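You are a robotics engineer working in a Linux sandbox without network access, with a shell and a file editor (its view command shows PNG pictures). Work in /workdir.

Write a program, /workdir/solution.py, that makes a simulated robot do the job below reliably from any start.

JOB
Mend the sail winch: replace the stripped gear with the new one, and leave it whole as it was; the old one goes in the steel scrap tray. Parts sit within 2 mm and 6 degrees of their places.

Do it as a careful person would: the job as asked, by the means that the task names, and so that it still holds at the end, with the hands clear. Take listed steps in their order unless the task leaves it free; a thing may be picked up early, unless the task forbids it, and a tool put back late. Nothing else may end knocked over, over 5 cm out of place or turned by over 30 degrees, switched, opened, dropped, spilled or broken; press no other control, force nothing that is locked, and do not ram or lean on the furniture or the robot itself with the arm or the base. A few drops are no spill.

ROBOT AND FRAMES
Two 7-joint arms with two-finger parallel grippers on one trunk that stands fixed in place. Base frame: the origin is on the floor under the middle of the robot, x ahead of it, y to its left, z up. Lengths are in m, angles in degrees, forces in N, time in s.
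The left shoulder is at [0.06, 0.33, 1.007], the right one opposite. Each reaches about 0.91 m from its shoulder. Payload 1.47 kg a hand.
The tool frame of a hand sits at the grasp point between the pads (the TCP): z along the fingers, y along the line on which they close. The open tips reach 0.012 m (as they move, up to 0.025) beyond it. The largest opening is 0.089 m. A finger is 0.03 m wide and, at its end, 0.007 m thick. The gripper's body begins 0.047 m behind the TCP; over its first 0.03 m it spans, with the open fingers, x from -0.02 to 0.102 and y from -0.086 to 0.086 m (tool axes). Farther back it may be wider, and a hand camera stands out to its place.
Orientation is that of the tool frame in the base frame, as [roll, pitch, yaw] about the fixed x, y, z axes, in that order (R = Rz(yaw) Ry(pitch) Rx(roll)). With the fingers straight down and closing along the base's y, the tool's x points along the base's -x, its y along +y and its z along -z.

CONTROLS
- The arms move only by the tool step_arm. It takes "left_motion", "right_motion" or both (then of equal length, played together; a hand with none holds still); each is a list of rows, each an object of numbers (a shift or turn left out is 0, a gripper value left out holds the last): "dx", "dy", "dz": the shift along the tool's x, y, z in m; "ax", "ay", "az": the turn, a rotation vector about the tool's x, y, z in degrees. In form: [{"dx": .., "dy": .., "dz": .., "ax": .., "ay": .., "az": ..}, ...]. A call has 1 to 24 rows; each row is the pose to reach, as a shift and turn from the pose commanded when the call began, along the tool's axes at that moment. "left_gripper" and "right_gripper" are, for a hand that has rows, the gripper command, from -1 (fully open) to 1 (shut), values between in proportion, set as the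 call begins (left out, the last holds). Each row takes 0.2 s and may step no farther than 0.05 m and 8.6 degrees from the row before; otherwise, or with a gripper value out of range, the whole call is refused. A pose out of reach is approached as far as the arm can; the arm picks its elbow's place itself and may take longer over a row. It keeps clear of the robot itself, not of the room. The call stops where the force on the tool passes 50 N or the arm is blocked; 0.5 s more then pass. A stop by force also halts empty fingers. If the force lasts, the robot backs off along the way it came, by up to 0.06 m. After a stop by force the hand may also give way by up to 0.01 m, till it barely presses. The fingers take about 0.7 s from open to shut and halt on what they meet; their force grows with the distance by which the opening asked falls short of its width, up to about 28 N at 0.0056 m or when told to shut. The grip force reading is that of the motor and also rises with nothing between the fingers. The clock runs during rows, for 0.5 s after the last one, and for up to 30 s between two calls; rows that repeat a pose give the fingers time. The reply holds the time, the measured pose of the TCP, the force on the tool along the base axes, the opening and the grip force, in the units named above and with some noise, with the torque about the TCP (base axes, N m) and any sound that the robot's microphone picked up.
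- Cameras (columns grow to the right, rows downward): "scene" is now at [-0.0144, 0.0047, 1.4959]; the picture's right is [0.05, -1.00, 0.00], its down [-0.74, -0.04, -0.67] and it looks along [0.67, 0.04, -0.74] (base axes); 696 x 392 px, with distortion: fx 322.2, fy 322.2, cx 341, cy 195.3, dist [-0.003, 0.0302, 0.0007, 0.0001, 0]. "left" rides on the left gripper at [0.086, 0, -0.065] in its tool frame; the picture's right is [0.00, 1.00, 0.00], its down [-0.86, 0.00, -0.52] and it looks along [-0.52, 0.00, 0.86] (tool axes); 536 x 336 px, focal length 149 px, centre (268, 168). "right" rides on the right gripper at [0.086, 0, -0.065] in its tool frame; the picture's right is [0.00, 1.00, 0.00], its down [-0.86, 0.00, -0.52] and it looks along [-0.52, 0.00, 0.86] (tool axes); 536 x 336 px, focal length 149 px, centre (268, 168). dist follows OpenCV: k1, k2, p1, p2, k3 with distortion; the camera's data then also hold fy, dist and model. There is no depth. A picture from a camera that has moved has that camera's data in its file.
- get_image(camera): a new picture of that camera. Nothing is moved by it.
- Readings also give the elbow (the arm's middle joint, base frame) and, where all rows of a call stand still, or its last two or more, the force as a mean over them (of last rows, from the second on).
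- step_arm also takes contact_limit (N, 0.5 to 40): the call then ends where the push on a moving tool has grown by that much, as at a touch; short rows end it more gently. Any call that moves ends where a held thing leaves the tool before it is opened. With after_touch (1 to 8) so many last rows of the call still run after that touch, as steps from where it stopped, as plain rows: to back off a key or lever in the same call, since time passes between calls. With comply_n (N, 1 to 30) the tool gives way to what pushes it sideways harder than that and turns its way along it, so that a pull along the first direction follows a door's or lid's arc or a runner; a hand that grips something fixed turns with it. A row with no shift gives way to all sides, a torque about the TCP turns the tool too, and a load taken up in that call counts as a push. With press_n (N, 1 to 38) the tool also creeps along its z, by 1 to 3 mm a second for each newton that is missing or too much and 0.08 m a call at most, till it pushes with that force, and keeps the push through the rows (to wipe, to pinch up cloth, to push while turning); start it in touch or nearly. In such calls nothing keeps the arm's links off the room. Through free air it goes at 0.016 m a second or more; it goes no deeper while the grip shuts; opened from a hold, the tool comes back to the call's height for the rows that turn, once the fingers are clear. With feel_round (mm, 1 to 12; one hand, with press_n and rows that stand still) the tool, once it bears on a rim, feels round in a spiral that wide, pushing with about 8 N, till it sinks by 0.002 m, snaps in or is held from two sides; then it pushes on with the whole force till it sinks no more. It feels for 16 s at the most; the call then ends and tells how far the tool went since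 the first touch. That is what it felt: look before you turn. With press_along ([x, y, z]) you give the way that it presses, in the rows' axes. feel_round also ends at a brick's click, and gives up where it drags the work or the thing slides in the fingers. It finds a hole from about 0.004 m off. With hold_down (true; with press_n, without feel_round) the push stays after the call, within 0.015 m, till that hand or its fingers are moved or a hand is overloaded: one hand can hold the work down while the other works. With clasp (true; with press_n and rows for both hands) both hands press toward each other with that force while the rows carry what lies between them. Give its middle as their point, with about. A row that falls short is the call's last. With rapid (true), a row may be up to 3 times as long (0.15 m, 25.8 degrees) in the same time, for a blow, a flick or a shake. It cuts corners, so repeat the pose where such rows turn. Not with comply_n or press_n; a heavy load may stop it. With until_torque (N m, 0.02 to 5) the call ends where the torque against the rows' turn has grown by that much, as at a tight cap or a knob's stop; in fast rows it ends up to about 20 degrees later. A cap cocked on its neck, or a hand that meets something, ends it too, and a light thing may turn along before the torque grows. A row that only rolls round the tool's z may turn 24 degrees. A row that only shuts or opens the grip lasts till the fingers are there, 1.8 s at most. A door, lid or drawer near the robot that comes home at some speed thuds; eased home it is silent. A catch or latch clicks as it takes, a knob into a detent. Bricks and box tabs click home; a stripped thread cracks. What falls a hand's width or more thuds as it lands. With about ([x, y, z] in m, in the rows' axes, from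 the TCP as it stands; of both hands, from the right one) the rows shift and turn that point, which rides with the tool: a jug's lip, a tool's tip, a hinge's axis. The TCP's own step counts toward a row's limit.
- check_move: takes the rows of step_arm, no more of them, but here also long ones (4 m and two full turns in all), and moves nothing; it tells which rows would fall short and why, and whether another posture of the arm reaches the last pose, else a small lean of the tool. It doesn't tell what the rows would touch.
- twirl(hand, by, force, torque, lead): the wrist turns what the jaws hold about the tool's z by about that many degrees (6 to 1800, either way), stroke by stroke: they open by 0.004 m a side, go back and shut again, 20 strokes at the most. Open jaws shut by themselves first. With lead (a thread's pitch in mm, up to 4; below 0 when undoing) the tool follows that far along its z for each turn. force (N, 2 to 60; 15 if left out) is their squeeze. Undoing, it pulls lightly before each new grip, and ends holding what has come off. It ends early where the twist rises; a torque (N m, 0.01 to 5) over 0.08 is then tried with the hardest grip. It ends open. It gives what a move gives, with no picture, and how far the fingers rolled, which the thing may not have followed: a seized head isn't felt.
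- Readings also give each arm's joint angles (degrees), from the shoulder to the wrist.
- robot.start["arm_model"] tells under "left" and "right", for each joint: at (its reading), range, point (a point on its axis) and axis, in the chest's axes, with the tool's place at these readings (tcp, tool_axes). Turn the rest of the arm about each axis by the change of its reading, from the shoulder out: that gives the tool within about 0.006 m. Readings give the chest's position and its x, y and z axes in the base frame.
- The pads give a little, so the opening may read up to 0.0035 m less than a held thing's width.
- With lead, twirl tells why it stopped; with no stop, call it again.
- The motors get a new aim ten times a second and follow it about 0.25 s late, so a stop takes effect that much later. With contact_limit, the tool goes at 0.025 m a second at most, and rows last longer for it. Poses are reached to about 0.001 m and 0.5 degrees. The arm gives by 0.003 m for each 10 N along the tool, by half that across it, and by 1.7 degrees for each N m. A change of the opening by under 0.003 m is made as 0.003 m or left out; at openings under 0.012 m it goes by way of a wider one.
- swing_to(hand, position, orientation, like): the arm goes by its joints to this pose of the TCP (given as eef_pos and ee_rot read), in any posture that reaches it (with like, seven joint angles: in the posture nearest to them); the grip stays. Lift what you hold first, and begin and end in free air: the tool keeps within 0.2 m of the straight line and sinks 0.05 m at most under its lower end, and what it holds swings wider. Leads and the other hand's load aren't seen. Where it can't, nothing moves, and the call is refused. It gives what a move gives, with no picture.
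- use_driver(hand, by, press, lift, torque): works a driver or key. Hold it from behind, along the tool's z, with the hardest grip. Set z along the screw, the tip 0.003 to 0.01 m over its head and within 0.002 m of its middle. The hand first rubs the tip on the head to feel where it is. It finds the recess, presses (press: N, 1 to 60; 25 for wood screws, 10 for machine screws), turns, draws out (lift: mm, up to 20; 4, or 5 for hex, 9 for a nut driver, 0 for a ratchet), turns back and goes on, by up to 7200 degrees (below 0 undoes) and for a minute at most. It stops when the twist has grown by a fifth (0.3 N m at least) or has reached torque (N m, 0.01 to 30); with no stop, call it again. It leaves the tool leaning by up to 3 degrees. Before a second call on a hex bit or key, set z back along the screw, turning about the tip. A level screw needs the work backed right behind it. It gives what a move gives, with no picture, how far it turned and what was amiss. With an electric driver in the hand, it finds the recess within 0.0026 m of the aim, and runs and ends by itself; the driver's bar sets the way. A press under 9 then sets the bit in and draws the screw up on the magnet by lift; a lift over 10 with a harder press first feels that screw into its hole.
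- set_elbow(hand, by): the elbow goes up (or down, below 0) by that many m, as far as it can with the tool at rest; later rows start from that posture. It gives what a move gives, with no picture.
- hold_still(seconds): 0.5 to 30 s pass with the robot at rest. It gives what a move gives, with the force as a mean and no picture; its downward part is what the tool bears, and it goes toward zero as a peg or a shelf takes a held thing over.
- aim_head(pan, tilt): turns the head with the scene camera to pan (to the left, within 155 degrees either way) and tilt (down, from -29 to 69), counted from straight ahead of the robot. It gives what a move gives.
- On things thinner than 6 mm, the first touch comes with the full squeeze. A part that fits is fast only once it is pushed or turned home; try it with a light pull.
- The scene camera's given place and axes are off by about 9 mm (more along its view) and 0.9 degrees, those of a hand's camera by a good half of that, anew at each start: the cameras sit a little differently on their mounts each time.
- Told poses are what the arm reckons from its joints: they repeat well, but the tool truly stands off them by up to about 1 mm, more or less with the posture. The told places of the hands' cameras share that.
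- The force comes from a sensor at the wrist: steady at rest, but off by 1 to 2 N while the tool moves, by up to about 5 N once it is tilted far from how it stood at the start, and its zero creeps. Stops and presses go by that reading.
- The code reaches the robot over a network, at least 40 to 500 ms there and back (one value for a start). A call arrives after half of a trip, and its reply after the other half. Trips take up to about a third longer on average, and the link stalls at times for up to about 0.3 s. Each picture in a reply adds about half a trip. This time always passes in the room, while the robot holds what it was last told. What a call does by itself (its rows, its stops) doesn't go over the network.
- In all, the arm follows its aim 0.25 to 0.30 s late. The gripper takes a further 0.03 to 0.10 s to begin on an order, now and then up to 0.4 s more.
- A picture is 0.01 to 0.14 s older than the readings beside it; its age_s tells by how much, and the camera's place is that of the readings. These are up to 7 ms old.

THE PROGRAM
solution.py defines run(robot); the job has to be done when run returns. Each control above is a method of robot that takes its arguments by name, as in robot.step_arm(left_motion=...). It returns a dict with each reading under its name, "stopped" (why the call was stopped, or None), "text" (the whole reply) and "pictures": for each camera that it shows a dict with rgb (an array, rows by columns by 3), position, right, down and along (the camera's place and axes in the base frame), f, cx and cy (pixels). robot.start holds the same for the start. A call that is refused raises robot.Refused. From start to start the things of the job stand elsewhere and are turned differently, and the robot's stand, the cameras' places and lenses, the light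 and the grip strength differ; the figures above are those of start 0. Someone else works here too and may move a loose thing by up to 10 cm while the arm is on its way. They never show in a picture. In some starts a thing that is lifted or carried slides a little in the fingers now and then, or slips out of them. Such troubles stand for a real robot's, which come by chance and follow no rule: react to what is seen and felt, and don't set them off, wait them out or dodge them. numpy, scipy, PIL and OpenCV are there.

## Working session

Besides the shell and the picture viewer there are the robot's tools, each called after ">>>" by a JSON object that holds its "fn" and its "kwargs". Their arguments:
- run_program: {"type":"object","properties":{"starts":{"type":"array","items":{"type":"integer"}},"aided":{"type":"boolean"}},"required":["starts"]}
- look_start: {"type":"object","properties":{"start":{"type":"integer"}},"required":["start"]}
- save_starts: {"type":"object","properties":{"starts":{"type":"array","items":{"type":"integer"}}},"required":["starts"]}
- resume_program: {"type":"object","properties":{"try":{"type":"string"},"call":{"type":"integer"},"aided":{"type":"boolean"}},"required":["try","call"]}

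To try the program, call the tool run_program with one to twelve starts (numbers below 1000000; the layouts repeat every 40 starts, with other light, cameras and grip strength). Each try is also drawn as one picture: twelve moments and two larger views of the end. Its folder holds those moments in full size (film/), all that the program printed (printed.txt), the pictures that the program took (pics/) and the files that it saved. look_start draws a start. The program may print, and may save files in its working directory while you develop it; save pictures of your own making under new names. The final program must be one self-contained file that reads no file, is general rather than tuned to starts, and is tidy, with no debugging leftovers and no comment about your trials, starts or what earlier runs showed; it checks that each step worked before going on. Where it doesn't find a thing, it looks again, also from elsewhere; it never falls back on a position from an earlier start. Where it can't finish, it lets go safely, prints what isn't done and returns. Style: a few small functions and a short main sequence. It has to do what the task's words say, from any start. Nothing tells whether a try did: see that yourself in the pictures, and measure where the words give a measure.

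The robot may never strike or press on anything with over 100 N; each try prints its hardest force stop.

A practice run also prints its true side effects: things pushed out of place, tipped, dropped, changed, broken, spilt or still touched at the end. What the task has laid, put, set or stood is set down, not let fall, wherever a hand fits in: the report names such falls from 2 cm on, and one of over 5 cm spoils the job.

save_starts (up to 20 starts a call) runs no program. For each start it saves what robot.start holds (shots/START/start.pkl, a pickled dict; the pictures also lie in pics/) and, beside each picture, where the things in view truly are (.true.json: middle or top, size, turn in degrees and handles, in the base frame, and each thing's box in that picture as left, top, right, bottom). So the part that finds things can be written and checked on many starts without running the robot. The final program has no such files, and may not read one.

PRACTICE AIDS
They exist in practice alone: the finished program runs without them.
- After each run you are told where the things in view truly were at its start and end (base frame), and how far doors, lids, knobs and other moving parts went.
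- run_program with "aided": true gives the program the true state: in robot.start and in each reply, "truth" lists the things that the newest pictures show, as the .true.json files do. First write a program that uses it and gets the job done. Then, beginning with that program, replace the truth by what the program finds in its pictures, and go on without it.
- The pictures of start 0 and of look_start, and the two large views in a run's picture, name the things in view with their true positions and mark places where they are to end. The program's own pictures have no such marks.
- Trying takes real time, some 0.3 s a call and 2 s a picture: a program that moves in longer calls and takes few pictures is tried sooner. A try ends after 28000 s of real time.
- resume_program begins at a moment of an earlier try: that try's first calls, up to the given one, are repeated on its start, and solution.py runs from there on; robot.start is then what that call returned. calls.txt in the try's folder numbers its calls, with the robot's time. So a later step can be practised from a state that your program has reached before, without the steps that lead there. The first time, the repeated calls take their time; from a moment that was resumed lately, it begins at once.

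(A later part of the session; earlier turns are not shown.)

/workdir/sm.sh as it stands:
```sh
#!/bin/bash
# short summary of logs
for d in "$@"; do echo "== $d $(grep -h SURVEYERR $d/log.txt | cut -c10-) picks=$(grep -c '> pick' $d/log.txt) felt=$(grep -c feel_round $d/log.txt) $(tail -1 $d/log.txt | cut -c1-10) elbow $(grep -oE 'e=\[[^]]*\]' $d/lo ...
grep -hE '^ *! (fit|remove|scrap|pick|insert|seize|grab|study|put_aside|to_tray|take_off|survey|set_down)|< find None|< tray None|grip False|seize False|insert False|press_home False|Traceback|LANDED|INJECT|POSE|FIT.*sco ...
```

```bash
cd /workdir && N=14 ./sm.sh runs/022* | grep -v ^Stopped; for s in 80 83; do grep -B3 -m1 -E '^ *! .*out of reach' runs/022_start$s/log.txt | sed -e 's/hand out of reach, approached as far as the arm can//' | cut -c1-220; done; tail -12 runs/022_start81/log.txt | cut -c1-260 | head -8
```

```text
== runs/022_start62  [-0.6 -0.4 -0.3] -0.01 picks=5 felt=2 END t=897  elbow -0.32 -0.12
 INJECT new gear t=189 p=[-86.7 12.5 124.4]
 ! insert slip t=192 p=[-87. 12.3 124.8]
 LANDED new gear 17 ([-119.0, -58.0, 7.0], 'tilt', 180, 'yaw', -33)
 POSE [-120. -58. 7.] tilt 171 ('true', [-119.0, -58.0, 7.0], 180)
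 POSE [90. 96. 12.] tilt 92 ('true', [91.0, 96.0, 11.0], 90)
 < grip False t=311 p=[95.4 89.2 33.3]
 ! seize Mishap('the new gear is not gripped') t=311 p=[95.4 89.2 33.3]
 ! grab Mishap('the new gear is not gripped') t=311 p=[95.4 89.2 33.3]
 POSE [141. 49. 7.] tilt 176 ('true', [142.0, 49.0, 7.0], 180)
 < grip False t=365 p=[146.5 43.2 46.2]
 ! seize Mishap('the new gear is not gripped') t=365 p=[146.5 43.2 46.2]
 ! grab Mishap('the new gear is not gripped') t=365 p=[146.5 43.2 46.2]
 POSE [141. 49. 7.] tilt 176 ('true', [142.0, 49.0, 7.0], 180)
 POSE [ 73. 120. 9.] tilt 27 ('true', [75.0, 120.0, 8.0], 40)
== runs/022_start70  [ 0.1 -0.3 -0.7] -0.04 picks=0 felt=0 END t=177  elbow -0.17 -0.1
 INJECT stripped gear t=120 p=[149.3 -15.3 126. ]
 ! to_tray slip t=122 p=[149.5 -15.2 126. ]
 LANDED stripped gear 10 ([77.0, 26.0, 9.0], 'tilt', 39, 'yaw', -14)
 FIT stripped gear at [74. 26. 0.] score 0.46 views to 15
 POSE [298. -36. 10.] tilt 45 ('true', [77.0, 26.0, 9.0], 39)
 ! grab Trouble('the stripped gear is out of reach') t=172 p=[224.5 74.2 105.7]
! scrap Trouble('the stripped gear is out of reach') t=172 p=[224.5 74.2 105.7]
== runs/022_start80  [-0.   0.7 -0.5] -0.12 picks=0 felt=0 END t=157  elbow -0.23 -0.17
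 ! to_tray Trouble('a place is out of reach') t=144 p=[ 62.4 2.6 123.7]
! scrap Trouble('a place is out of reach') t=144 p=[ 62.4 2.6 123.7]
== runs/022_start81  [ 0.5 -0.9 -0.1] 0.24 picks=0 felt=0 END t=183  elbow -0.22 -0.14
 INJECT cover t=86 p=[ 12.7 12. 125.5]
 ! put_aside slip t=88 p=[ 12.8 12. 125.3]
 LANDED cover 9 ([35.0, 11.0, 55.0], 'tilt', 40, 'yaw', 5)
 POSE [36. 9. 55.] tilt 36 ('true', [35.0, 11.0, 55.0], 40)
 ! seize slip t=134 p=[ 29.6 -0.8 107.6]
 ! grab slip t=134 p=[ 29.6 -0.8 107.6]
 LANDED cover 15 ([55.0, 11.0, 46.0], 'tilt', 55, 'yaw', 27)
 POSE [55. 10. 47.] tilt 52 ('true', [55.0, 11.0, 46.0], 55)
 . {} stops so far: 1 stopped in row 1 (right hand): the arm was blocked (hand on something outside); the commanded pose
 ! seize Trouble('the arm was stopped: stopped in row 1 (right hand): the arm was blocked (hand on something outside); t
 ! grab Trouble('the arm was stopped: stopped in row 1 (right hand): the arm was blocked (hand on something outside); th
 ! stand_up Trouble('the arm was stopped: stopped in row 1 (right hand): the arm was blocked (hand on something outside)
! remove Trouble('the arm was stopped: stopped in row 1 (right hand): the arm was blocked (hand on something outside); t
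 . {} stops so far: 2 stopped in row 1 (right hand): the arm was blocked (hand on something outside); the commanded pose
== runs/022_start82  [0.2 0.5 0.6] -0.08 picks=3 felt=1 END t=301  elbow -0.27 -0.14
 INJECT drum t=56 p=[ 25.9 76.8 124.7]
 ! put_aside slip t=59 p=[ 26. 77. 125.]
 LANDED drum 8 ([21.0, 78.0, 6.0], 'tilt', 0, 'yaw', 1)
 POSE [21. 78. 8.] tilt 2 ('true', [21.0, 78.0, 6.0], 0)
== runs/022_start83  [-0.2  0.6 -0.1] 0.03 picks=1 felt=0 END t=366  elbow -0.45 -0.13
 INJECT new gear t=146 p=[-98.6 19.9 124.9]
 ! insert slip t=149 p=[-98.6 19.9 124.9]
 LANDED new gear 17 ([-106.0, 50.0, 7.0], 'tilt', 180, 'yaw', 15)
 POSE [-106. 51. 7.] tilt 176 ('true', [-106.0, 50.0, 7.0], 180)
 LANDED new gear 23 ([-155.0, -77.0, 8.0], 'tilt', 42, 'yaw', -145)
 POSE [-155. -76. 9.] tilt 32 ('true', [-155.0, -77.0, 8.0], 42)
 ! set_down slip t=252 p=[-90.3 102.4 43.6]
 LANDED new gear 29 ([-85.0, 91.0, 8.0], 'tilt', 39, 'yaw', 12)
 POSE [-84. 92. 9.] tilt 28 ('true', [-85.0, 91.0, 8.0], 39)
 LANDED new gear 35 None
 POSE [-17. 48. 7.] tilt 176 None
 ! study Trouble('a place is out of reach') t=364 p=[-25.7 63.4 195.9]
 ! remove Trouble('a place is out of reach') t=364 p=[-25.7 63.4 195.9]
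! fit Trouble('a place is out of reach') t=364 p=[-25.7 63.4 195.9]
== runs/022_start84  [-0.7  0.   0.1] 0.03 picks=3 felt=0 END t=438  elbow -0.4 -0.13
 ! set_down slip t=58 p=[-38.8 107.9 62.8]
 ! put_aside slip t=58 p=[-38.8 107.9 62.8]
 LANDED drum 8 ([-39.0, 111.0, 7.0], 'tilt', 0, 'yaw', -8)
 POSE [-40. 110. 9.] tilt 3 ('true', [-39.0, 111.0, 7.0], 0)
 INJECT cover t=116 p=[-21.9 -2.2 124.4]
 ! put_aside slip t=119 p=[-22.2 -2.3 124.3]
 LANDED cover 15 None
 POSE [ -48. -101. 14.] tilt 175 None
 < seize False t=167 p=[ -47.1 -104.3 60.9]
 POSE [157. 97. 20.] tilt 93 ('true', [158.0, 97.0, 18.0], 90)
 POSE [-222. 87. 13.] tilt 1 ('true', [-222.0, 86.0, 12.0], 0)
== runs/022_start88  [ 0.6 -0.3  0.1] -0.19 picks=2 felt=0 END t=476  elbow 0.27 0.38
 INJECT new gear t=179 p=[-83.4 -1.1 125.7]
 ! insert slip t=182 p=[-83.2 -1.1 125.6]
 LANDED new gear 17 ([-78.0, 6.0, 8.0], 'tilt', 41, 'yaw', -1)
 POSE [-77. 7. 9.] tilt 15 ('true', [-78.0, 6.0, 8.0], 41)
 < grip False t=241 p=[-87.6 6.5 42.3]
 ! seize Mishap('the new gear is not gripped') t=241 p=[-87.6 6.5 42.3]
 ! grab Mishap('the new gear is not gripped') t=241 p=[-87.6 6.5 42.3]
 POSE [-76. 1. 9.] tilt 7 ('true', [-79.0, 1.0, 11.0], 90)
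 < find None 
 ! pick Mishap('the new gear is not gripped') t=324 p=[ 99.5 -45.6 124.2]
 FIT new gear at [-184. 24. 0.] score 0.59 views to 48
 FIT new gear at [-198. 14. 0.] score 0.57 views to 53
 FIT new gear at [100. -46. 0.] score 0.49 views to 58
 FIT new gear at [78. 28. 0.] score 0.49 views to 63
    . {} right : row 1 (row 1: the arm is stretched; short by 0.004 m and 4.0 degrees)  t=142 p=[ 60.2   0.4 123.7] h=123.1 l=4.7 w=0.0229 F=[0.2 0.  0. ] e=[-0.18  1.05]
    . {} right : row 1 (row 1: the arm is stretched; short by 0.002 m and 3.0 degrees)  t=142 p=[ 62.7   1.6 123.6] h=127.4 l=4.8 w=0.0229 F=[0.3 0.1 0.2] e=[-0.18  1.06]
    . {} right : row 1 (row 1: the arm is stretched; short by 0.004 m and 4.0 degrees)  t=144 p=[ 62.4   2.6 123.7] h=130.9 l=5.0 w=0.0229 F=[ 0.  -0.2  0. ] e=[-0.17  1.04]
  ! to_tray Trouble('a place is out of reach') t=144 p=[ 62.4   2.6 123.7] h=130.9 l=5.0 w=0.0229 F=[ 0.  -0.2  0. ] e=[-0.17  1.04]
        . {} right : row 1 (row 1: joint 6, 7 at its end (1 is at the shoulder); short by 0.021 m and 4.0 degrees)  t=362 p=[-25.9  62.7 194.8] h=94.9 l=-7.7 w=0.0888 F=[ 0.  -0.4 -0.6] e=[-0.19  1.1 ]
        . {} right : row 1 (row 1: joint 6, 7 at its end (1 is at the shoulder); short by 0.021 m and 4.0 degrees)  t=363 p=[-26.1  62.3 195.9] h=94.4 l=-7.8 w=0.0888 F=[ 0.  -0.2 -0.5] e=[-0.19  1.1 ]
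        . {} right : row 1 (row 1: joint 6, 7 at its end (1 is at the shoulder); short by 0.021 m and 4.0 degrees)  t=364 p=[-25.7  63.4 195.9] h=94.4 l=-7.7 w=0.0888 F=[ 0.  -0.3 -0.6] e=[-0.18  1.1 ]
      ! study Trouble('a place is out of reach') t=364 p=[-25.7  63.4 195.9] h=94.4 l=-7.7 w=0.0888 F=[ 0.  -0.3 -0.6] e=[-0.18  1.1 ]
    ! grab Trouble('the arm was stopped: stopped in row 1 (right hand): the arm was blocked (hand on something outside); the commanded pose is now the measured one') t=181 p=[40.4 -7.  95.4] h=116.2 l=-0.2 w=0.0356 F=[ 3.2 -1.5  0.2] e=[-0.2   1.09]
  ! stand_up Trouble('the arm was stopped: stopped in row 1 (right hand): the arm was blocked (hand on something outside); the commanded pose is now the measured one') t=181 p=[40.4 -7.  95.4] h=116.2 l=-0.2 w=0.0356 F=[ 3.2 -1.5  0.2] e=[-0.2   1.09]
! remove Trouble('the arm was stopped: stopped in row 1 (right hand): the arm was blocked (hand on something outside); the commanded pose is now the measured one') t=181 p=[40.4 -7.  95.4] h=116.2 l=-0.2 w=0.0356 F=[ 3.2 -1.5  0.2] e=[-0.2   1.09]
> withdraw ()
  > put_aside ()
    < free_spot [ 0.6103 -0.1739  0.7399] 
    < plan ([ 0.6103 -0.1739  0.7729], -153.6028, 0) 
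    . {} stops so far: 1  t=182 p=[39.8 -6.7 96. ] h=116.4 l=-1.5 w=0.0356 F=[ 17.1   4.6 -21.4] e=[-0.2  1.1]
```

```bash
cd /workdir && grep -A14 '> to_tray' runs/022_start80/log.txt | sed -e 's/hand out of reach, approached as far as the arm can//' | cut -c1-200; grep -E 'SURVEY |tray \(' runs/022_start80/log.txt | head -3; echo; grep -nE 'grip|LANDED|thud|reach|< plan|> stand' runs/022_start83/log.txt | sed -n '/> stand/,$p' | sed -e 's/hand out of reach, approached as far as the arm can//; s/; the commanded pose is now the measured one//' | tr -s ' ' | cut -c1-210 | head -24
```

```text
  > to_tray ([0.6746 0.1299 0.7435])
    < plan ([0.6686 0.1283 0.775 ], 374.8801, 14) 
    . {} right : row 16 (row 16: the arm is stretched; short by 0.005 m and 7.0 degrees)  t=139 p=[ 57.5  -2.7 124.5] h=112.1 l=4.5 w=0.0229 F=[0.3 0.2 0.2] e=[-0.18  1.04]
    . {} right : row 2 (row 2: the arm is stretched; short by 0.005 m and 7.0 degrees)  t=140 p=[ 60.2  -1.1 124. ] h=119.4 l=4.5 w=0.0229 F=[ 0.1  0.  -0.1] e=[-0.18  1.06]
    . {} right : row 1 (row 1: the arm is stretched; short by 0.004 m and 4.0 degrees)  t=142 p=[ 60.2   0.4 123.7] h=123.1 l=4.7 w=0.0229 F=[0.2 0.  0. ] e=[-0.18  1.05]
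    . {} right : row 1 (row 1: the arm is stretched; short by 0.002 m and 3.0 degrees)  t=142 p=[ 62.7   1.6 123.6] h=127.4 l=4.8 w=0.0229 F=[0.3 0.1 0.2] e=[-0.18  1.06]
    . {} right : row 1 (row 1: the arm is stretched; short by 0.004 m and 4.0 degrees)  t=144 p=[ 62.4   2.6 123.7] h=130.9 l=5.0 w=0.0229 F=[ 0.  -0.2  0. ] e=[-0.17  1.04]
  ! to_tray Trouble('a place is out of reach') t=144 p=[ 62.4   2.6 123.7] h=130.9 l=5.0 w=0.0229 F=[ 0.  -0.2  0. ] e=[-0.17  1.04]
! scrap Trouble('a place is out of reach') t=144 p=[ 62.4   2.6 123.7] h=130.9 l=5.0 w=0.0229 F=[ 0.  -0.2  0. ] e=[-0.17  1.04]
> withdraw ()
  > put_aside ()
    < free_spot [0.5585 0.0642 0.7395] 
    < plan ([0.5585 0.0642 0.7718], -139.2651, 0) 
      . {'contact_limit': 2}  touch t=149 p=[93.8 96.1 32.7] h=131.1 l=-0.3 w=0.0229 F=[0.4 0.1 0.1] e=[-0.18  1.18]
    < set_down None t=153 p=[92.4 95.1 61.3] h=130.5 l=0.3 w=0.0329 F=[-0.1  0.   0. ] e=[-0.18  1.19]
SURVEY [ 0.6543 -0.03    0.7395] 89.88011072761142 [ 8.6  -3.03 15.64 -0.66 -0.18 -0.23] back -0.11399999999999987
  < tray ([0.6746 0.1299 0.7435], False) 
  > to_tray ([0.6746 0.1299 0.7435])

96: > stand_up (new gear, False)
107: < plan ([ 0.6036 -0.177 0.768 ], 270.0303, 0) 
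108: < grip True t=190 p=[-96.6 50.4 28.6] h=-179.9 l=-0.1 w=0.0220 F=[ 0.2 0.1 -0.2] e=[-0.43 1.16]
112: . {} heard: thud stopped in row 5 (right hand): the held thing left the tool t=193 p=[-89.3 77.2 124.7] h=149.9 l=-0.1 w=0.0000 F=[ 0.5 -0.2 -0.3] e=[-0.42 1.22]
115: LANDED new gear 23 ([-155.0, -77.0, 8.0], 'tilt', 42, 'yaw', -145)
119: > stand_up (new gear, False)
130: < plan ([ 0.7224 -0.2401 0.7704], 390.0303, 0) 
131: < grip True t=240 p=[-159.8 -68.4 30.8] h=-59.9 l=-0.1 w=0.0228 F=[ 0.5 -0.2 0.1] e=[-0.33 1.14]
139: LANDED new gear 29 ([-85.0, 91.0, 8.0], 'tilt', 39, 'yaw', 12)
143: > stand_up (new gear, False)
154: < plan ([ 0.565 -0.1555 0.7703], 250.0303, 0) 
155: < grip True t=297 p=[-75.3 89.9 30.2] h=160.2 l=0.0 w=0.0228 F=[ 0.2 -0.3 -0.2] e=[-0.36 1.22]
159: . {} heard: thud stopped in row 5 (right hand): the held thing left the tool t=301 p=[ 44.1 88.4 125.2] h=147.7 l=0.2 w=0.0000 F=[ 0.2 -0.3 -0.2] e=[-0.3 1.23]
162: LANDED new gear 35 None
166: > stand_up (new gear, False)
177: < plan ([ 0.5978 -0.0975 0.7681], 360.0303, 0) 
178: < grip True t=339 p=[-17.6 56.4 29.1] h=-89.8 l=-0.2 w=0.0228 F=[ 0.3 -0.2 -0.4] e=[-0.38 1.15]
185: . {} right : row 5 (row 5: joint 6, 7 at its end (1 is at the shoulder); short by 0.016 m and 3.0 degrees) t=360 p=[-26.2 61.8 194.8] h=95.0 l=-8.1 w=0.0888 F=[ 0.4 0.4 -0.1] e=[-0.18 1.1 ]
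186: . {} right : row 1 (row 1: joint 6, 7 at its end (1 is at the shoulder); short by 0.021 m and 5.0 degrees) t=361 p=[-26.5 61.6 194.7] h=94.9 l=-7.7 w=0.0888 F=[ 0.3 -0.3 -0.2] e=[-0.19 1.1 ]
187: . {} right : row 1 (row 1: joint 6, 7 at its end (1 is at the shoulder); short by 0.021 m and 4.0 degrees) t=362 p=[-25.9 62.7 194.8] h=94.9 l=-7.7 w=0.0888 F=[ 0. -0.4 -0.6] e=[-0.19 1.1 ]
188: . {} right : row 1 (row 1: joint 6, 7 at its end (1 is at the shoulder); short by 0.021 m and 4.0 degrees) t=363 p=[-26.1 62.3 195.9] h=94.4 l=-7.8 w=0.0888 F=[ 0. -0.2 -0.5] e=[-0.19 1.1 ]
189: . {} right : row 1 (row 1: joint 6, 7 at its end (1 is at the shoulder); short by 0.021 m and 4.0 degrees) t=364 p=[-25.7 63.4 195.9] h=94.4 l=-7.7 w=0.0888 F=[ 0. -0.3 -0.6] e=[-0.18 1.1 ]
190: ! study Trouble('a place is out of reach') t=364 p=[-25.7 63.4 195.9] h=94.4 l=-7.7 w=0.0888 F=[ 0. -0.3 -0.6] e=[-0.18 1.1 ]
191: ! stand_up Trouble('a place is out of reach') t=364 p=[-25.7 63.4 195.9] h=94.4 l=-7.7 w=0.0888 F=[ 0. -0.3 -0.6] e=[-0.18 1.1 ]
```

```bash
cd /workdir && ls && cat core.py
```

```text
aided.py
brief.sh
cal.py
core.py
core_v1.py
crop.py
crop2.py
crop3.py
data.py
e1.py
e2.py
e3.py
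e4.py
e5.py
e6.py
e7.py
e8.py
inh.py
inject.py
lib0.py
m.png
m.py
mk.sh
mounts.pkl
pics
pose.py
runs
shots
sm.sh
solution.py
start0
t1.py
t2.py
t20.py
t21.py
t3.py
t4.py
t5.py
t6.py
t7.py
t8.py
t9.py
tab.py
tail.py
v.py
vis.py
x1.py
x2.py
x3.py
x4.py
x5.py
z.png
"""Mends the sail winch: drum and cover off, stripped gear to the scrap tray, new gear, cover and drum on."""
from collections import namedtuple
from contextlib import suppress

import cv2
import numpy as np
from scipy.optimize import least_squares
from scipy.spatial.transform import Rotation

UP = np.array([0.0, 0.0, 1.0])
SHOULDER = {'left': np.array([0.06, 0.33, 1.007]), 'right': np.array([0.06, -0.33, 1.007])}
TIP = 0.0255     # how far the nearly shut fingertips reach beyond the TCP
OPEN = 0.089     # the widest opening
POKE = 0.014     # the opening at which the fingertips feel and press
SPARE = 0.014    # how much wider than a part the fingers open to take it
CORNER = 0.009   # how far from the fingertips' middle a part is held to be turned over
TRAVEL = 0.125   # height of the TCP over the bench at which a held part clears the winch
CELL = 0.002     # cell size of the map of the bench


class Trouble(Exception):
    """The job cannot go on."""


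class Mishap(Trouble):
    """A part has left the fingers, or cannot be taken as it lies."""


# ---------------------------------------------------------------- geometry

def unit(heading):
    return np.array([np.cos(np.radians(heading)), np.sin(np.radians(heading)), 0.0])


def bearing(vector):
    return np.degrees(np.arctan2(vector[1], vector[0]))


def wrap(angle):
    return (angle + 180) % 360 - 180


def axes(heading):
    return np.array([unit(heading), unit(heading + 90), UP])


def placed(points, at, heading):
    return points @ axes(heading) + at


def apart(a, b):
    return np.linalg.norm((a - b)[..., :2], axis=-1)


def attitude(heading, lean):
    """Fingers down, the camera looking toward the heading, the fingertips leaning that way too."""
    return Rotation.from_euler('ZY', [heading, 180 - lean], degrees=True)


def lattice(half_x, half_y, cell):
    x, y = np.meshgrid(*(np.arange(-h, h + cell / 2, cell) for h in (half_x, half_y)), indexing='ij')
    return np.dstack([x, y, 0 * x])


def peak(scores, places):
    return places[np.unravel_index(scores.argmax(), scores.shape)]


def cylinder(radius, *heights):
    return np.array([radius * unit(a) + z * UP for a in range(0, 360, 10) for z in heights])


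def box(length, width, height):
    return np.array([(x * length, y * width, z) for x in (-0.5, 0.5) for y in (-0.5, 0.5) for z in (0, height)])


# seat: the part's foot in the winch's frame (x toward the drum, z up from the bench)
# top, grip: height of its top face, and of the fingertips that hold it, over its foot
# lead: how far it slides on to its seat; pull: the most force that may be used to take it off
# shape: the corners of its convex pieces
Part = namedtuple('Part', 'name colour width top grip lead pull seat shape')
DRUM = Part('drum', 'red', 0.0378, 0.015, 0.003, 0.009, 40, (0.0212, 0, 0.0705), [cylinder(0.019, 0, 0.015)])
COVER = Part('cover', 'blue', 0.036, 0.0245, 0.0075, 0.034, 40, (0, 0, 0.0455), [box(0.0735, 0.0357, 0.0245)])
OLD = Part('stripped gear', 'brown', 0.0226, 0.012, 0.0068, 0.017, 15, (0.0032, 0, 0.049),
           [cylinder(0.0115, 0.006, 0.012), cylinder(0.0045, 0, 0.014)])
NEW = OLD._replace(name='new gear', colour='grey')
GEARS = OLD, NEW
PEG, TRAY_FLOOR = 0.020, 0.004   # heights at which a gear rests on its peg and in the tray


# ---------------------------------------------------------------- seeing

def pixels(image, px):
    flat = px.reshape(len(px), -1, 2).astype('f4')
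    return cv2.remap(image.astype('f4'), flat, None, cv2.INTER_LINEAR).reshape(px.shape[:-1] + image.shape[2:])


def grown(mask, by):
    return cv2.distanceTransform((~mask).astype('u1'), cv2.DIST_L2, 3) <= by


def share(layer, kernel):
    """The mean of a map under a kernel's shape, at every cell."""
    return cv2.filter2D(layer, -1, (kernel / kernel.sum()).astype('f4'), borderType=cv2.BORDER_CONSTANT)


def gap(px, corners):
    """How far pixels lie outside the convex hull of the corners."""
    hull = corners[cv2.convexHull(corners.astype('f4'), returnPoints=False)[:, 0]]
    along = np.roll(hull, -1, 0) - hull
    out = along[:, ::-1] * [1, -1] / (np.linalg.norm(along, axis=1, keepdims=True) + 1e-9)
    return (px @ out.T - (hull * out).sum(1)).max(1)


def area(px):
    return cv2.contourArea(cv2.convexHull(px.astype('f4')))


def solve(misfit, guess):
    """Robust least squares, for unknowns in mm and degrees and a misfit in pixels."""
    def slope(x):
        here = misfit(x)
        return np.array([(misfit(x + 0.02 * e) - here) / 0.02 for e in np.eye(len(x))]).T
    for scale in (2.0, 0.4):
        guess = least_squares(misfit, guess, slope, loss='cauchy', f_scale=scale, ftol=1e-5, max_nfev=40).x
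    return guess


class View:
    """A picture with its camera, sorted into colours after balancing it on the green bench."""

    def __init__(self, picture, mount=np.zeros(6)):
        self.told = np.array([picture[k] for k in ('right', 'down', 'along')]), np.array(picture['position'])
        self.f, self.centre = picture['f'], np.array([picture['cx'], picture['cy']])
        self.correct(mount)
        self.rgb = picture['rgb'].astype('f4')
        self.soft = cv2.GaussianBlur(self.rgb, (0, 0), 0.7)
        r, g, b = cv2.split(self.soft)
        bench = (2 * g - r - b > 0.24 * g) & (g > r) & (g > b) & (g > 30)
        if bench.any():
            r, g, b = cv2.split(self.soft * np.float32([82, 100, 83]) / np.median(self.soft[bench], 0))
        warm, yellow = (r - g) / (r + g + b + 30), (g - b) / (r + g + b + 30)
        self.colour = dict(red=(warm > 0.06) & (warm - yellow > 0.06),
                           blue=(yellow < -0.045) & (warm < 0.02),
                           green=(warm < -0.03) & (yellow > 0.02),
                           brown=(warm > 0.048) & (yellow > 0.6 * warm),
                           yellow=(abs(warm - 0.025) < 0.023) & (yellow > 0.055) & (g > 50),
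                           grey=(abs(warm - 0.005) < 0.033) & (abs(yellow - 0.025) < 0.045) & (g > 18),
                           white=(abs(warm) < 0.028) & (abs(yellow - 0.015) < 0.035) & (g > 85))

    def correct(self, mount):
        """Applies the camera's offset on its mount: a shift in mm and a turn in degrees."""
        told, origin = self.told
        self.axes, self.origin = cv2.Rodrigues(np.radians(mount[3:]))[0] @ told, origin + mount[:3] @ told / 1000

    def project(self, points):
        p = (points - self.origin) @ self.axes.T
        return p[..., :2] / np.maximum(p[..., 2:], 1e-3) * self.f + self.centre

    def ray(self, px):
        return np.r_[(px - self.centre) / self.f, 1] @ self.axes

    def at_height(self, px, z):
        return self.origin + self.ray(px) * (z - self.origin[2]) / min(self.ray(px)[2], -1e-3)

    def seen(self, colour, points):
        return pixels(self.colour[colour], self.project(points))

    def blobs(self, colour):
        n, labels, stats, middles = cv2.connectedComponentsWithStats(self.colour[colour].astype('u1'))
        return [(labels == i, middles[i]) for i in range(1, n) if stats[i, cv2.CC_STAT_AREA] >= 25]

    def outline(self, mask):
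        """Points on the convex parts of a blob's edge, half way between the colours inside and outside."""
        contours = cv2.findContours(mask.astype('u1'), cv2.RETR_EXTERNAL, cv2.CHAIN_APPROX_NONE)[0]
        edge = np.concatenate(contours)[:, 0].astype(float)
        edge = edge[gap(edge, edge) > -1.2]
        out = -pixels(np.dstack(np.gradient(cv2.GaussianBlur(mask.astype('f4'), (0, 0), 1.5))[::-1]), edge)
        out /= np.linalg.norm(out, axis=1, keepdims=True) + 1e-9
        colour = pixels(self.rgb, edge[:, None] + out[:, None] * np.linspace(-2.5, 2, 10)[:, None])
        colour -= colour[:, -1:]
        inside = np.clip((colour * colour[:, :1]).sum(-1) / ((colour[:, :1] ** 2).sum(-1) + 1e-6), 0, 1)
        return edge + out * (0.5 * inside.sum(1, keepdims=True) - 2.75)


def spot_winch(view):
    """A red drum on a blue cover with bench around them, unlike the drawings: (drum, cover, place, heading)."""
    best, found = 0.1, None
    for red, middle in view.blobs('red'):
        radius, near = np.sqrt(red.sum() / np.pi), grown(red, 4)
        blue = np.any([red & False] + [mask for mask, _ in view.blobs('blue') if (mask & near).any()], axis=0)
        if blue.sum() > 0.25 * red.sum():
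            score = view.colour['green'][grown(red, 4 * radius) & ~grown(red, 1.5 * radius)].mean()
            if score > best:
                drum = view.origin + view.ray(middle) * view.f * 0.0215 / radius
                heading = bearing(drum - view.at_height(np.argwhere(blue).mean(0)[::-1], drum[2] - 0.014))
                best, found = score, (red, blue, drum - 0.0212 * unit(heading) - 0.08 * UP, heading)
    return found


def fit_winch(views, at, heading, height_known):
    """Fits the winch's place and heading, and the camera's offset on its mount, to the views of it."""
    sightings = [(view, found) for view in views for found in [spot_winch(view)] if found]
    edges = [(view, part, view.outline(mask)) for view, found in sightings for part, mask in zip((DRUM, COVER), found)]

    def misfit(x):
        for view in views:
            view.correct(x[4:])
        shown = [gap(edge, view.project(placed(part.shape[0] + part.seat, at + x[:3] / 1000, heading + x[3])))
                 for view, part, edge in edges]
        level = x[2] if height_known else x[4:7] @ views[0].told[0][:, 2]
        return np.concatenate(shown + [x[4:] / [20, 20, 20, 2, 2, 2], np.full(100, level)])
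    x = solve(misfit, np.zeros(10))
    if len(sightings) < len(views) - 1 or np.median(abs(misfit(x))) > 0.7:
        raise Trouble('the winch is not seen clearly')
    return at + x[:3] / 1000, heading + x[3], x[4:]


def find_body(view, part, z, allowed):
    """The drum or the cover with its foot at height z: (score, foot, heading)."""
    found = [(0, None, 0)]
    for mask, middle in view.blobs(part.colour):
        at = view.at_height(middle, z + 0.7 * part.top) - 0.7 * part.top * UP
        if not allowed(at):
            continue
        edge = view.outline(mask)

        def corners(x):
            return view.project(placed(part.shape[0], at + [x[0] / 1000, x[1] / 1000, 0], x[2]))
        x = min(([0, 0, a] for a in range(0, 180, 15)), key=lambda x: abs(gap(edge, corners(x))).sum())
        x = solve(lambda x: gap(edge, corners(x)), x)
        foot, size = at + [x[0] / 1000, x[1] / 1000, 0], area(edge) / area(corners(x)) + 1e-6
        end = lattice(0.004, 0.008, CELL) + [0.02, 0, part.top]
        heading = max((x[2], x[2] + 180), key=lambda h: view.seen(part.colour, placed(end, foot, h)).mean())
        found.append(((abs(gap(edge, corners(x))) < 1.5).mean() * min(size, 1 / size), foot, heading))
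    return max(found, key=lambda f: f[0])


def find_gear(view, colour, floor, allowed):
    """A gear of this colour standing on the cells of a map: (score, foot, heading)."""
    r = np.linalg.norm(lattice(0.03, 0.03, CELL), axis=-1)
    face = floor + OLD.top * UP
    ground = sum(view.seen(c, face) for c in ('green', 'brown', 'yellow'))
    if colour == 'brown':
        ground = 1 - view.seen(colour, face)
    score = share(view.seen(colour, face), r < 0.0105) * share(ground, abs(r - 0.022) < 0.008) * allowed(floor)
    middle = centre_gear(view, peak(score, face)) if colour == 'white' else peak(score, face)
    return score.max(), middle - OLD.top * UP, 0


def centre_gear(view, middle):
    """Where the pale face drops off to the rim and to the dark bore most evenly."""
    trials = (middle + lattice(0.004, 0.004, 0.0002)).reshape(-1, 1, 3)
    spokes = np.array([unit(a) for a in range(0, 360, 6)])

    def drop(pale, dark, rise):
        a, b = (pixels(view.soft[..., 2], view.project(trials + r * spokes + rise * UP)) for r in (pale, dark))
        return np.tanh(3 * (a - b) / (a + b + 1)).mean(1)
    return trials[np.argmax(drop(0.01, 0.0122, 0) + drop(0.0024, 0.0005, 0.002)), 0]


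def find_tray(view, floor):
    """The steel tray with its yellow label: (score, the middle of its floor)."""
    label, steel = view.seen('yellow', floor + TRAY_FLOOR * UP), 1 - view.seen('green', floor + 0.016 * UP)
    scores = []
    for heading in range(0, 360, 10):
        x, y, _ = np.moveaxis(lattice(0.074, 0.074, CELL) @ axes(heading).T, -1, 0)
        rim, tag = np.maximum(abs(x) - 0.048, abs(y) - 0.038), np.maximum(abs(x) - 0.03, abs(y + 0.012) - 0.009)
        scores.append(np.maximum(share(label, tag < 0) - share(label, (tag > 0) & (rim < 0)), 0)
                      * (share(steel, abs(rim + 0.006) < 0.006) - share(steel, abs(rim - 0.006) < 0.006)))
    score = np.max(scores, axis=0)
    return score.max(), peak(score, floor) + TRAY_FLOOR * UP


def fit_pose(views, part, rough):
    """How a part lies over a rough place on the bench, from its silhouettes: (score, middle, rotation)."""
    pieces = part.shape - np.mean(part.shape, (0, 1))
    size = np.linalg.norm(pieces, axis=-1).max()
    heights = np.arange(0, 0.036 if part in GEARS else 0.11, CELL)
    trials = rough + lattice(0.024, 0.024, CELL)[:, :, None] + heights[:, None] * UP
    labels = [view.colour[part.colour] - 1.0 * view.colour['green'] for view in views]
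    at = peak(sum(pixels(cv2.GaussianBlur(label, (0, 0), 400 * size), view.project(trials))
                  for view, label in zip(views, labels)), trials)
    window = lattice(1.5, 1.5, 0.06).reshape(-1, 3)[:, :2] * size
    patches = [view.project(at) + window * view.f / np.linalg.norm(at - view.origin) for view in views]
    shown = np.concatenate([pixels(label, px) for label, px in zip(labels, patches)])

    def turn(x):
        return Rotation.from_euler('ZXZ', x[3:], degrees=True)

    def misfit(x):
        body = pieces @ turn(x).as_matrix().T + at + x[:3] / 1000
        out = [np.min([gap(px, view.project(piece)) for piece in body], 0) for view, px in zip(views, patches)]
        afloat = np.tanh(400 * (body[..., 2].min() - rough[2]))
        return np.r_[abs(shown) * (1 - np.tanh(np.concatenate(out))) / 2 - np.maximum(shown, 0), np.full(400, afloat / 2)]

    def error(x):
        return (misfit(x) ** 2).sum()
    starts = [min((np.r_[0, 0, 0, yaw, tilt, 0] for yaw in range(0, 360, 20)), key=error) for tilt in (10, 40, 90, 170)]
    x = min((solve(misfit, start) for start in starts), key=error)
    middle, rot = at + x[:3] / 1000, turn(x)
    if part not in GEARS and sum(shows_top(view, part, middle, rot) for view in views) < 0:
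        rot = rot * Rotation.from_euler('x', np.pi)
    return 1 - (misfit(x)[:len(shown)] ** 2).sum() / (np.maximum(shown, 0).sum() + 1), middle, rot
< truncated lines 358-564 >
...lace, height):
        """Yields views of a place from four sides, keeping away from the board."""
        for heading in bearing(SHOULDER[self.hand.side] - place) + np.array([-135, -45, 45, 135]):
            x, y, _ = self.local(place - 0.04 * unit(heading))
            yield self.hand.visit(self.point(x, max(y, self.back + 0.09), height), heading)

    def may_lie(self, part, points):
        """Where a loose part is looked for: before the board, and a gear not among the winch's own."""
        x, y, _ = np.moveaxis(self.local(points), -1, 0)
        off_winch = (abs(x) > 0.06) | (abs(y) > 0.03) | (part not in GEARS)
        return off_winch & (abs(x) < 0.34) & (y > self.back + 0.01) & (y < 0.22)

    def find(self, view, part, near=None):
        """The (foot, heading) of a part that stands upright in this view, or None."""
        def allowed(points):
            return self.may_lie(part, points) & (near is None or apart(points, near) < 0.03)
        if part is NEW:
            score, foot, heading = find_gear(view, 'white', self.floor + PEG * UP, allowed)
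            if view.seen('brown', foot - 0.008 * UP + lattice(0.024, 0.024, CELL)).mean() < 0.25:
                score, foot, heading = find_gear(view, 'white', self.floor, allowed)
        else:
            score, foot, heading = find_body(view, part, self.at[2], allowed)
        return (foot, heading) if score > 0.55 else None

    def search(self, finder, name):
        for view in self.overviews():
            found = finder(view)
            if found is not None:
                return found
        raise Mishap(f'the {name} is not found')

    def study(self, part):
        """Looks from all sides at one likely place after another till a fallen part fits: (middle, rotation)."""
        tried = []

        def allowed(points):
            return self.may_lie(part, points) & np.all([apart(points, place) > 0.015 for place in tried], 0)
        for view in self.overviews():
            if part in GEARS:
                score, place, _ = find_gear(view, part.colour, self.floor, allowed)
            else:
                score, place, _ = find_body(view, part, self.at[2], allowed)
            if score > 0.1:
                tried.append(place)
                score, middle, rot = fit_pose(list(self.circle(place, 0.105 if part in GEARS else 0.145)), part, place)
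                if score > 0.7:
                    return middle, rot
        raise Trouble(f'the {part.name} is lost')

    def clearance(self, pos, heading, lean, opening):
        """The hand's distance from the winch and from the board that leans behind it."""
        x, y, z = self.local(pos + attitude(heading, lean).apply(hand_corners(opening))).T
        winch = np.maximum(np.hypot(np.maximum(abs(x) - 0.055, 0), np.maximum(abs(y) - 0.02, 0)), z - 0.08)
        return min(winch.min(), (y - self.back + 0.4 * z).min())

    def crowding(self, part, tips, heading):
        """How much of the bench under the open fingers is taken up by other things."""
        finger = lattice(0.016, 0.004, CELL) + [0, (part.width + SPARE) / 2 + 0.004, 0]
        under = placed(np.array([finger, -finger]), tips, heading)
        free = self.view.seen('green', under) + self.view.seen(part.colour, under)
        return 1 - free.mean() if tips[2] < self.at[2] + PEG else 0

    def plan(self, part, foot, headings, corner=0, toward=np.zeros(3)):
        """The clearest and most upright pose in which the hand holds a part with its foot here."""
        tips, poses = foot + part.grip * UP, []
        for heading in headings:
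            lean = self.hand.least_lean(tips + (TIP + 0.02) * UP, heading)
            if lean is not None:
                pos = tips - attitude(heading, lean).apply([-corner, 0, TIP])
                clear = min(self.clearance(pos, heading, lean, part.width + 0.02), 0.012)
                cost = abs(lean) / 4 + abs(wrap(heading - self.axis)) / 90 - 600 * clear - toward @ unit(heading)
                poses.append((cost + 10 * self.crowding(part, tips, heading), pos, heading, lean))
        if not poses:
            raise Trouble(f'the {part.name} is out of reach')
        return min(poses, key=lambda pose: pose[0])[1:]

    def free_spot(self, level=False):
        """Bare bench near the winch where the upright hand has room, or by the front edge for a level hand."""
        cost = apart(self.floor, self.point(0, 0.05, 0)) - 6 * np.minimum(self.room, 0.062)
        if level:
            cost += 4 * np.maximum(0.09 - self.local(self.floor)[..., 1], 0)
            cost += 4 * np.maximum(0.5 - apart(self.floor, SHOULDER[self.hand.side]), 0)
        for i in np.argsort(cost, axis=None):
            spot = self.floor.reshape(-1, 3)[i]
            if (self.room.flat[i] > 0.04 and self.hand.reaches(spot + TRAVEL * UP, self.axis)
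                    and self.clearance(spot + 0.027 * UP, self.axis, 0, 0.055) > 0.015):
                self.room = np.minimum(self.room, apart(self.floor, spot) - 0.04)
                return spot
        raise Trouble('there is no free room on the bench')

    def take_off(self, part):
        """Draws a part straight up off the winch, a little at a time; tells how high it sat, or None if not there."""
        hand = self.hand
        self.travel(self.over_seat(part, 0), self.axis, 0, POKE, height=0.145)
        high = self.feel_top(part)
        if high < -0.003:
            return None
        pos = self.over_seat(part, part.grip + high)
        hand.go(pos + (part.top + 0.005) * UP, self.axis)
        hand.set(part.width + SPARE)
        if hand.go(pos, self.axis, contact_limit=5) and hand.pos[2] > pos[2] + 0.002:
            return None
        hand.go(pos, self.axis, within=0.0006)
        slack = hand.read('ft_force')[2]
        if not hand.grip(part):
            return None
        while hand.pos[2] < pos[2] + 0.003:
            if slack - hand.read('ft_force')[2] > part.pull:
                hand.set(part.width + SPARE)
                raise Trouble(f'the {part.name} does not come off')
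            hand.step([{'dz': -0.0015}] * 2)
        self.rise(max(TRAVEL, TRAVEL + high))
        return high

    def set_down(self, pos, heading, lean):
        """Lowers the held part till it bears, and lets go."""
        hand, part = self.hand, self.hand.holds
        hand.go(pos + 0.035 * UP, heading, lean)
        hand.go(pos - 0.008 * UP, heading, lean, contact_limit=2)
        hand.set(part.width + 0.01)
        hand.go(hand.pos + 0.03 * UP, heading, lean)

    def put_aside(self):
        pose = self.plan(self.hand.holds, self.free_spot(), [self.hand.heading])
        self.travel(*pose)
        self.set_down(*pose)

    def seize(self, part, pos, heading, lean):
        """Lowers the fingers round a loose part, as far as they get, and lifts it; tells whether it is held true."""
        hand = self.hand
        short = hand.go(pos, heading, lean, contact_limit=4)
        if short:
            further = 2.6 * (hand.read('gripper_width') - 0.018) ** 2   # what the tips gain in reach as they shut
            pos = hand.pos + (further + 0.001) * UP
        hand.go(pos, heading, lean, within=0.0006)
        if not hand.grip(part):
            raise Mishap(f'the {part.name} is not gripped')
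        hand.go(pos + 0.025 * UP, heading, lean)
        return not short and abs(lean) < 3 and abs(hand.holds.width - part.width) < 0.003

    def pick(self, part):
        """Takes an upright part, looking again on the way down; tells the heading at which it goes on the winch."""
        hand = self.hand
        for _ in range(4):
            found = self.search(lambda view: self.find(view, part), part.name)
            turns = (found[1], found[1] + 180) if part is COVER else self.axis + np.arange(0, 360, 15)
            pos, heading, lean = self.plan(part, found[0], turns)
            self.travel(pos, heading, lean, part.width + SPARE)
            for look in range(3):
                found = self.find(hand.look(), part, found[0])
                if not found:
                    break
                if part is COVER:
                    heading += wrap(2 * (found[1] - heading)) / 2
                pos, heading, lean = self.plan(part, found[0], [heading])
                if look < 2 and hand.go(pos + 0.03 * UP, heading, lean, contact_limit=4):
                    raise Mishap(f'the {part.name} is hemmed in')
            else:
                if self.seize(part, pos, heading, lean):
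                    return self.axis + (180 * round((heading - found[1]) / 180) if part is COVER else 0)
                self.put_aside()
        raise Mishap(f'the {part.name} is not gripped')

    def grab(self, part, middle, rot):
        """Takes a part as it lies, by a corner of the fingertips; tells the lean that brings it nearest to upright."""
        up, turns = rot.apply(UP), self.axis + np.arange(0, 360, 10)
        if part is COVER:
            part, turns = part._replace(width=0.0735), bearing(rot.apply([1, 0, 0])) + np.array([90, 270])
        pos, heading, lean = self.plan(part, middle - (part.grip + 0.004) * UP, turns, CORNER, -20 * up)
        self.travel(pos, heading, lean, part.width + SPARE, height=0.145)
        self.seize(part, pos, heading, lean)
        self.rise(max(TRAVEL, pos[2] - self.at[2] + 0.03))
        tilt = 180 if up[2] < -0.8 else np.degrees(np.arctan2(-up @ unit(heading), up[2]))
        return max(lean - max(tilt, 0), -78)

    def stand_up(self, part, shift):
        """Turns a fallen part over till it stands upright on the bench; with shift, moves it in any case."""
        for _ in range(6):
            middle, rot = self.study(part)
            if not shift and rot.apply(UP)[2] > 0.97 and middle[2] < self.at[2] + part.top:
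                return
            lean, spot, shift = self.grab(part, middle, rot), self.free_spot(level=True), False
            heading = bearing(SHOULDER[self.hand.side] - spot)
            self.travel(spot, heading)
            self.hand.raise_elbow()
            self.set_down(spot - attitude(heading, lean).apply([-CORNER, 0, TIP - 0.004]) + 0.008 * UP, heading, lean)
            self.rise()
            self.hand.raise_elbow()
        raise Trouble(f'the {part.name} does not stand')

    def insert(self, part, heading):
        """Lowers the held part on to its seat, feeling for the pin if it bears early; tells whether it went on."""
        hand, pos = self.hand, self.over_seat(part, part.grip)
        self.travel(pos, heading)
        hand.go(pos + (part.lead + 0.006) * UP, heading, within=0.0005)
        hand.snapped = False
        hand.go(pos - 0.002 * UP, heading, contact_limit=3)
        if hand.pos[2] > pos[2] + 0.004:
            hand.step([{}] * 3, press_n=4, feel_round=4)
        return hand.pos[2] < pos[2] + 0.6 * part.lead

    def press_home(self, part):
        """Lets go and presses the part with the fingertips till it snaps; tells whether it then sits at home."""
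        hand, over = self.hand, self.over_seat(part, part.top + 0.014)
        hand.set(part.width + 0.012)
        hand.go(over, hand.heading)
        hand.go(over, self.axis, 0, POKE)
        high = self.feel_top(part)
        for force in (4,) if part is NEW else (8, 14, 20, 28, 38):
            if hand.snapped or high < 0.0004:
                break
            hand.step([{}] * 6, press_n=force, comply_n=2)
        hand.go(over, self.axis)
        return abs(self.feel_top(part)) < (0.0015 if hand.snapped else 0.0007)

    def remove(self, part, shift=False):
        """Gets a part from the winch, or from where it fell, to stand upright on the bench."""
        for _ in range(4):
            with suppress(Mishap):
                next(self.overviews())
                high = self.take_off(part)
                if high is not None:
                    self.put_aside()
                if high is None or high > 0.003:
                    self.stand_up(part, shift)
                return
        raise Trouble(f'the {part.name} cannot be held')

    def tray(self, view):
        """The middle of the tray's floor and whether the stripped gear lies in it, or None."""
        score, middle = find_tray(view, self.floor)
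        gear = find_gear(view, OLD.colour, self.floor + TRAY_FLOOR * UP, lambda points: apart(points, middle) < 0.04)
        return (middle, gear[0] > 0.4) if score > 0.15 else None

    def to_tray(self, tray):
        """Sets the held gear in the tray, looking again on the way down."""
        for height in (TRAVEL, 0.08):
            pos, heading, lean = self.plan(OLD, tray, self.axis + np.arange(0, 360, 15))
            self.travel(pos, heading, lean)
            self.hand.go(np.r_[pos[:2], self.at[2] + height], heading, self.hand.lean)
            tray = (self.tray(self.hand.look()) or [tray])[0]
        self.set_down(*self.plan(OLD, tray, [heading]))

    def scrap(self, winch_open):
        """Sees to it that the stripped gear lies in the tray."""
        for _ in range(5):
            tray, done = self.search(self.tray, 'tray')
            if done:
                return
            with suppress(Mishap):
                if not winch_open or self.take_off(OLD) is None:
                    middle, rot = self.study(OLD)
                    if apart(middle, tray) < 0.04:
                        return
                    self.grab(OLD, middle, rot)
                self.to_tray(tray)
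        raise Trouble('the stripped gear is not in the tray')

    def fit(self, part):
        """Fetches a part and seats it on the winch; where that fails, it is stood on the bench and taken anew."""
        for attempt in range(6):
            if attempt:
                self.remove(part, shift=attempt > 1)
            with suppress(Mishap):
                if not self.insert(part, self.pick(part)):
                    self.put_aside()
                elif self.press_home(part):
                    return
        raise Trouble(f'the {part.name} does not go home')

    def withdraw(self):
        """Sets down whatever is held and lifts the open hand clear."""
        with suppress(Trouble, self.hand.robot.Refused):
            if self.hand.holds:
                self.put_aside()
            self.rise(0.2)
            self.hand.set(OPEN)


def run(robot):
    steps = [('take off the drum', Bench.remove, DRUM), ('take off the cover', Bench.remove, COVER),
             ('scrap the stripped gear', Bench.scrap, True), ('fit the new gear', Bench.fit, NEW),
             ('refit the cover', Bench.fit, COVER), ('refit the drum', Bench.fit, DRUM),
             ('check the tray', Bench.scrap, False)]
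    bench = None
    try:
        bench = Bench(*choose_hand(robot))
        bench.survey()
        while steps:
            _, action, what = steps[0]
            action(bench, what)
            steps.pop(0)
    except (Trouble, robot.Refused) as trouble:
        print(f'Stopped: {trouble}. Not done: {", ".join(step[0] for step in steps)}.')
    if bench:
        bench.withdraw()
```

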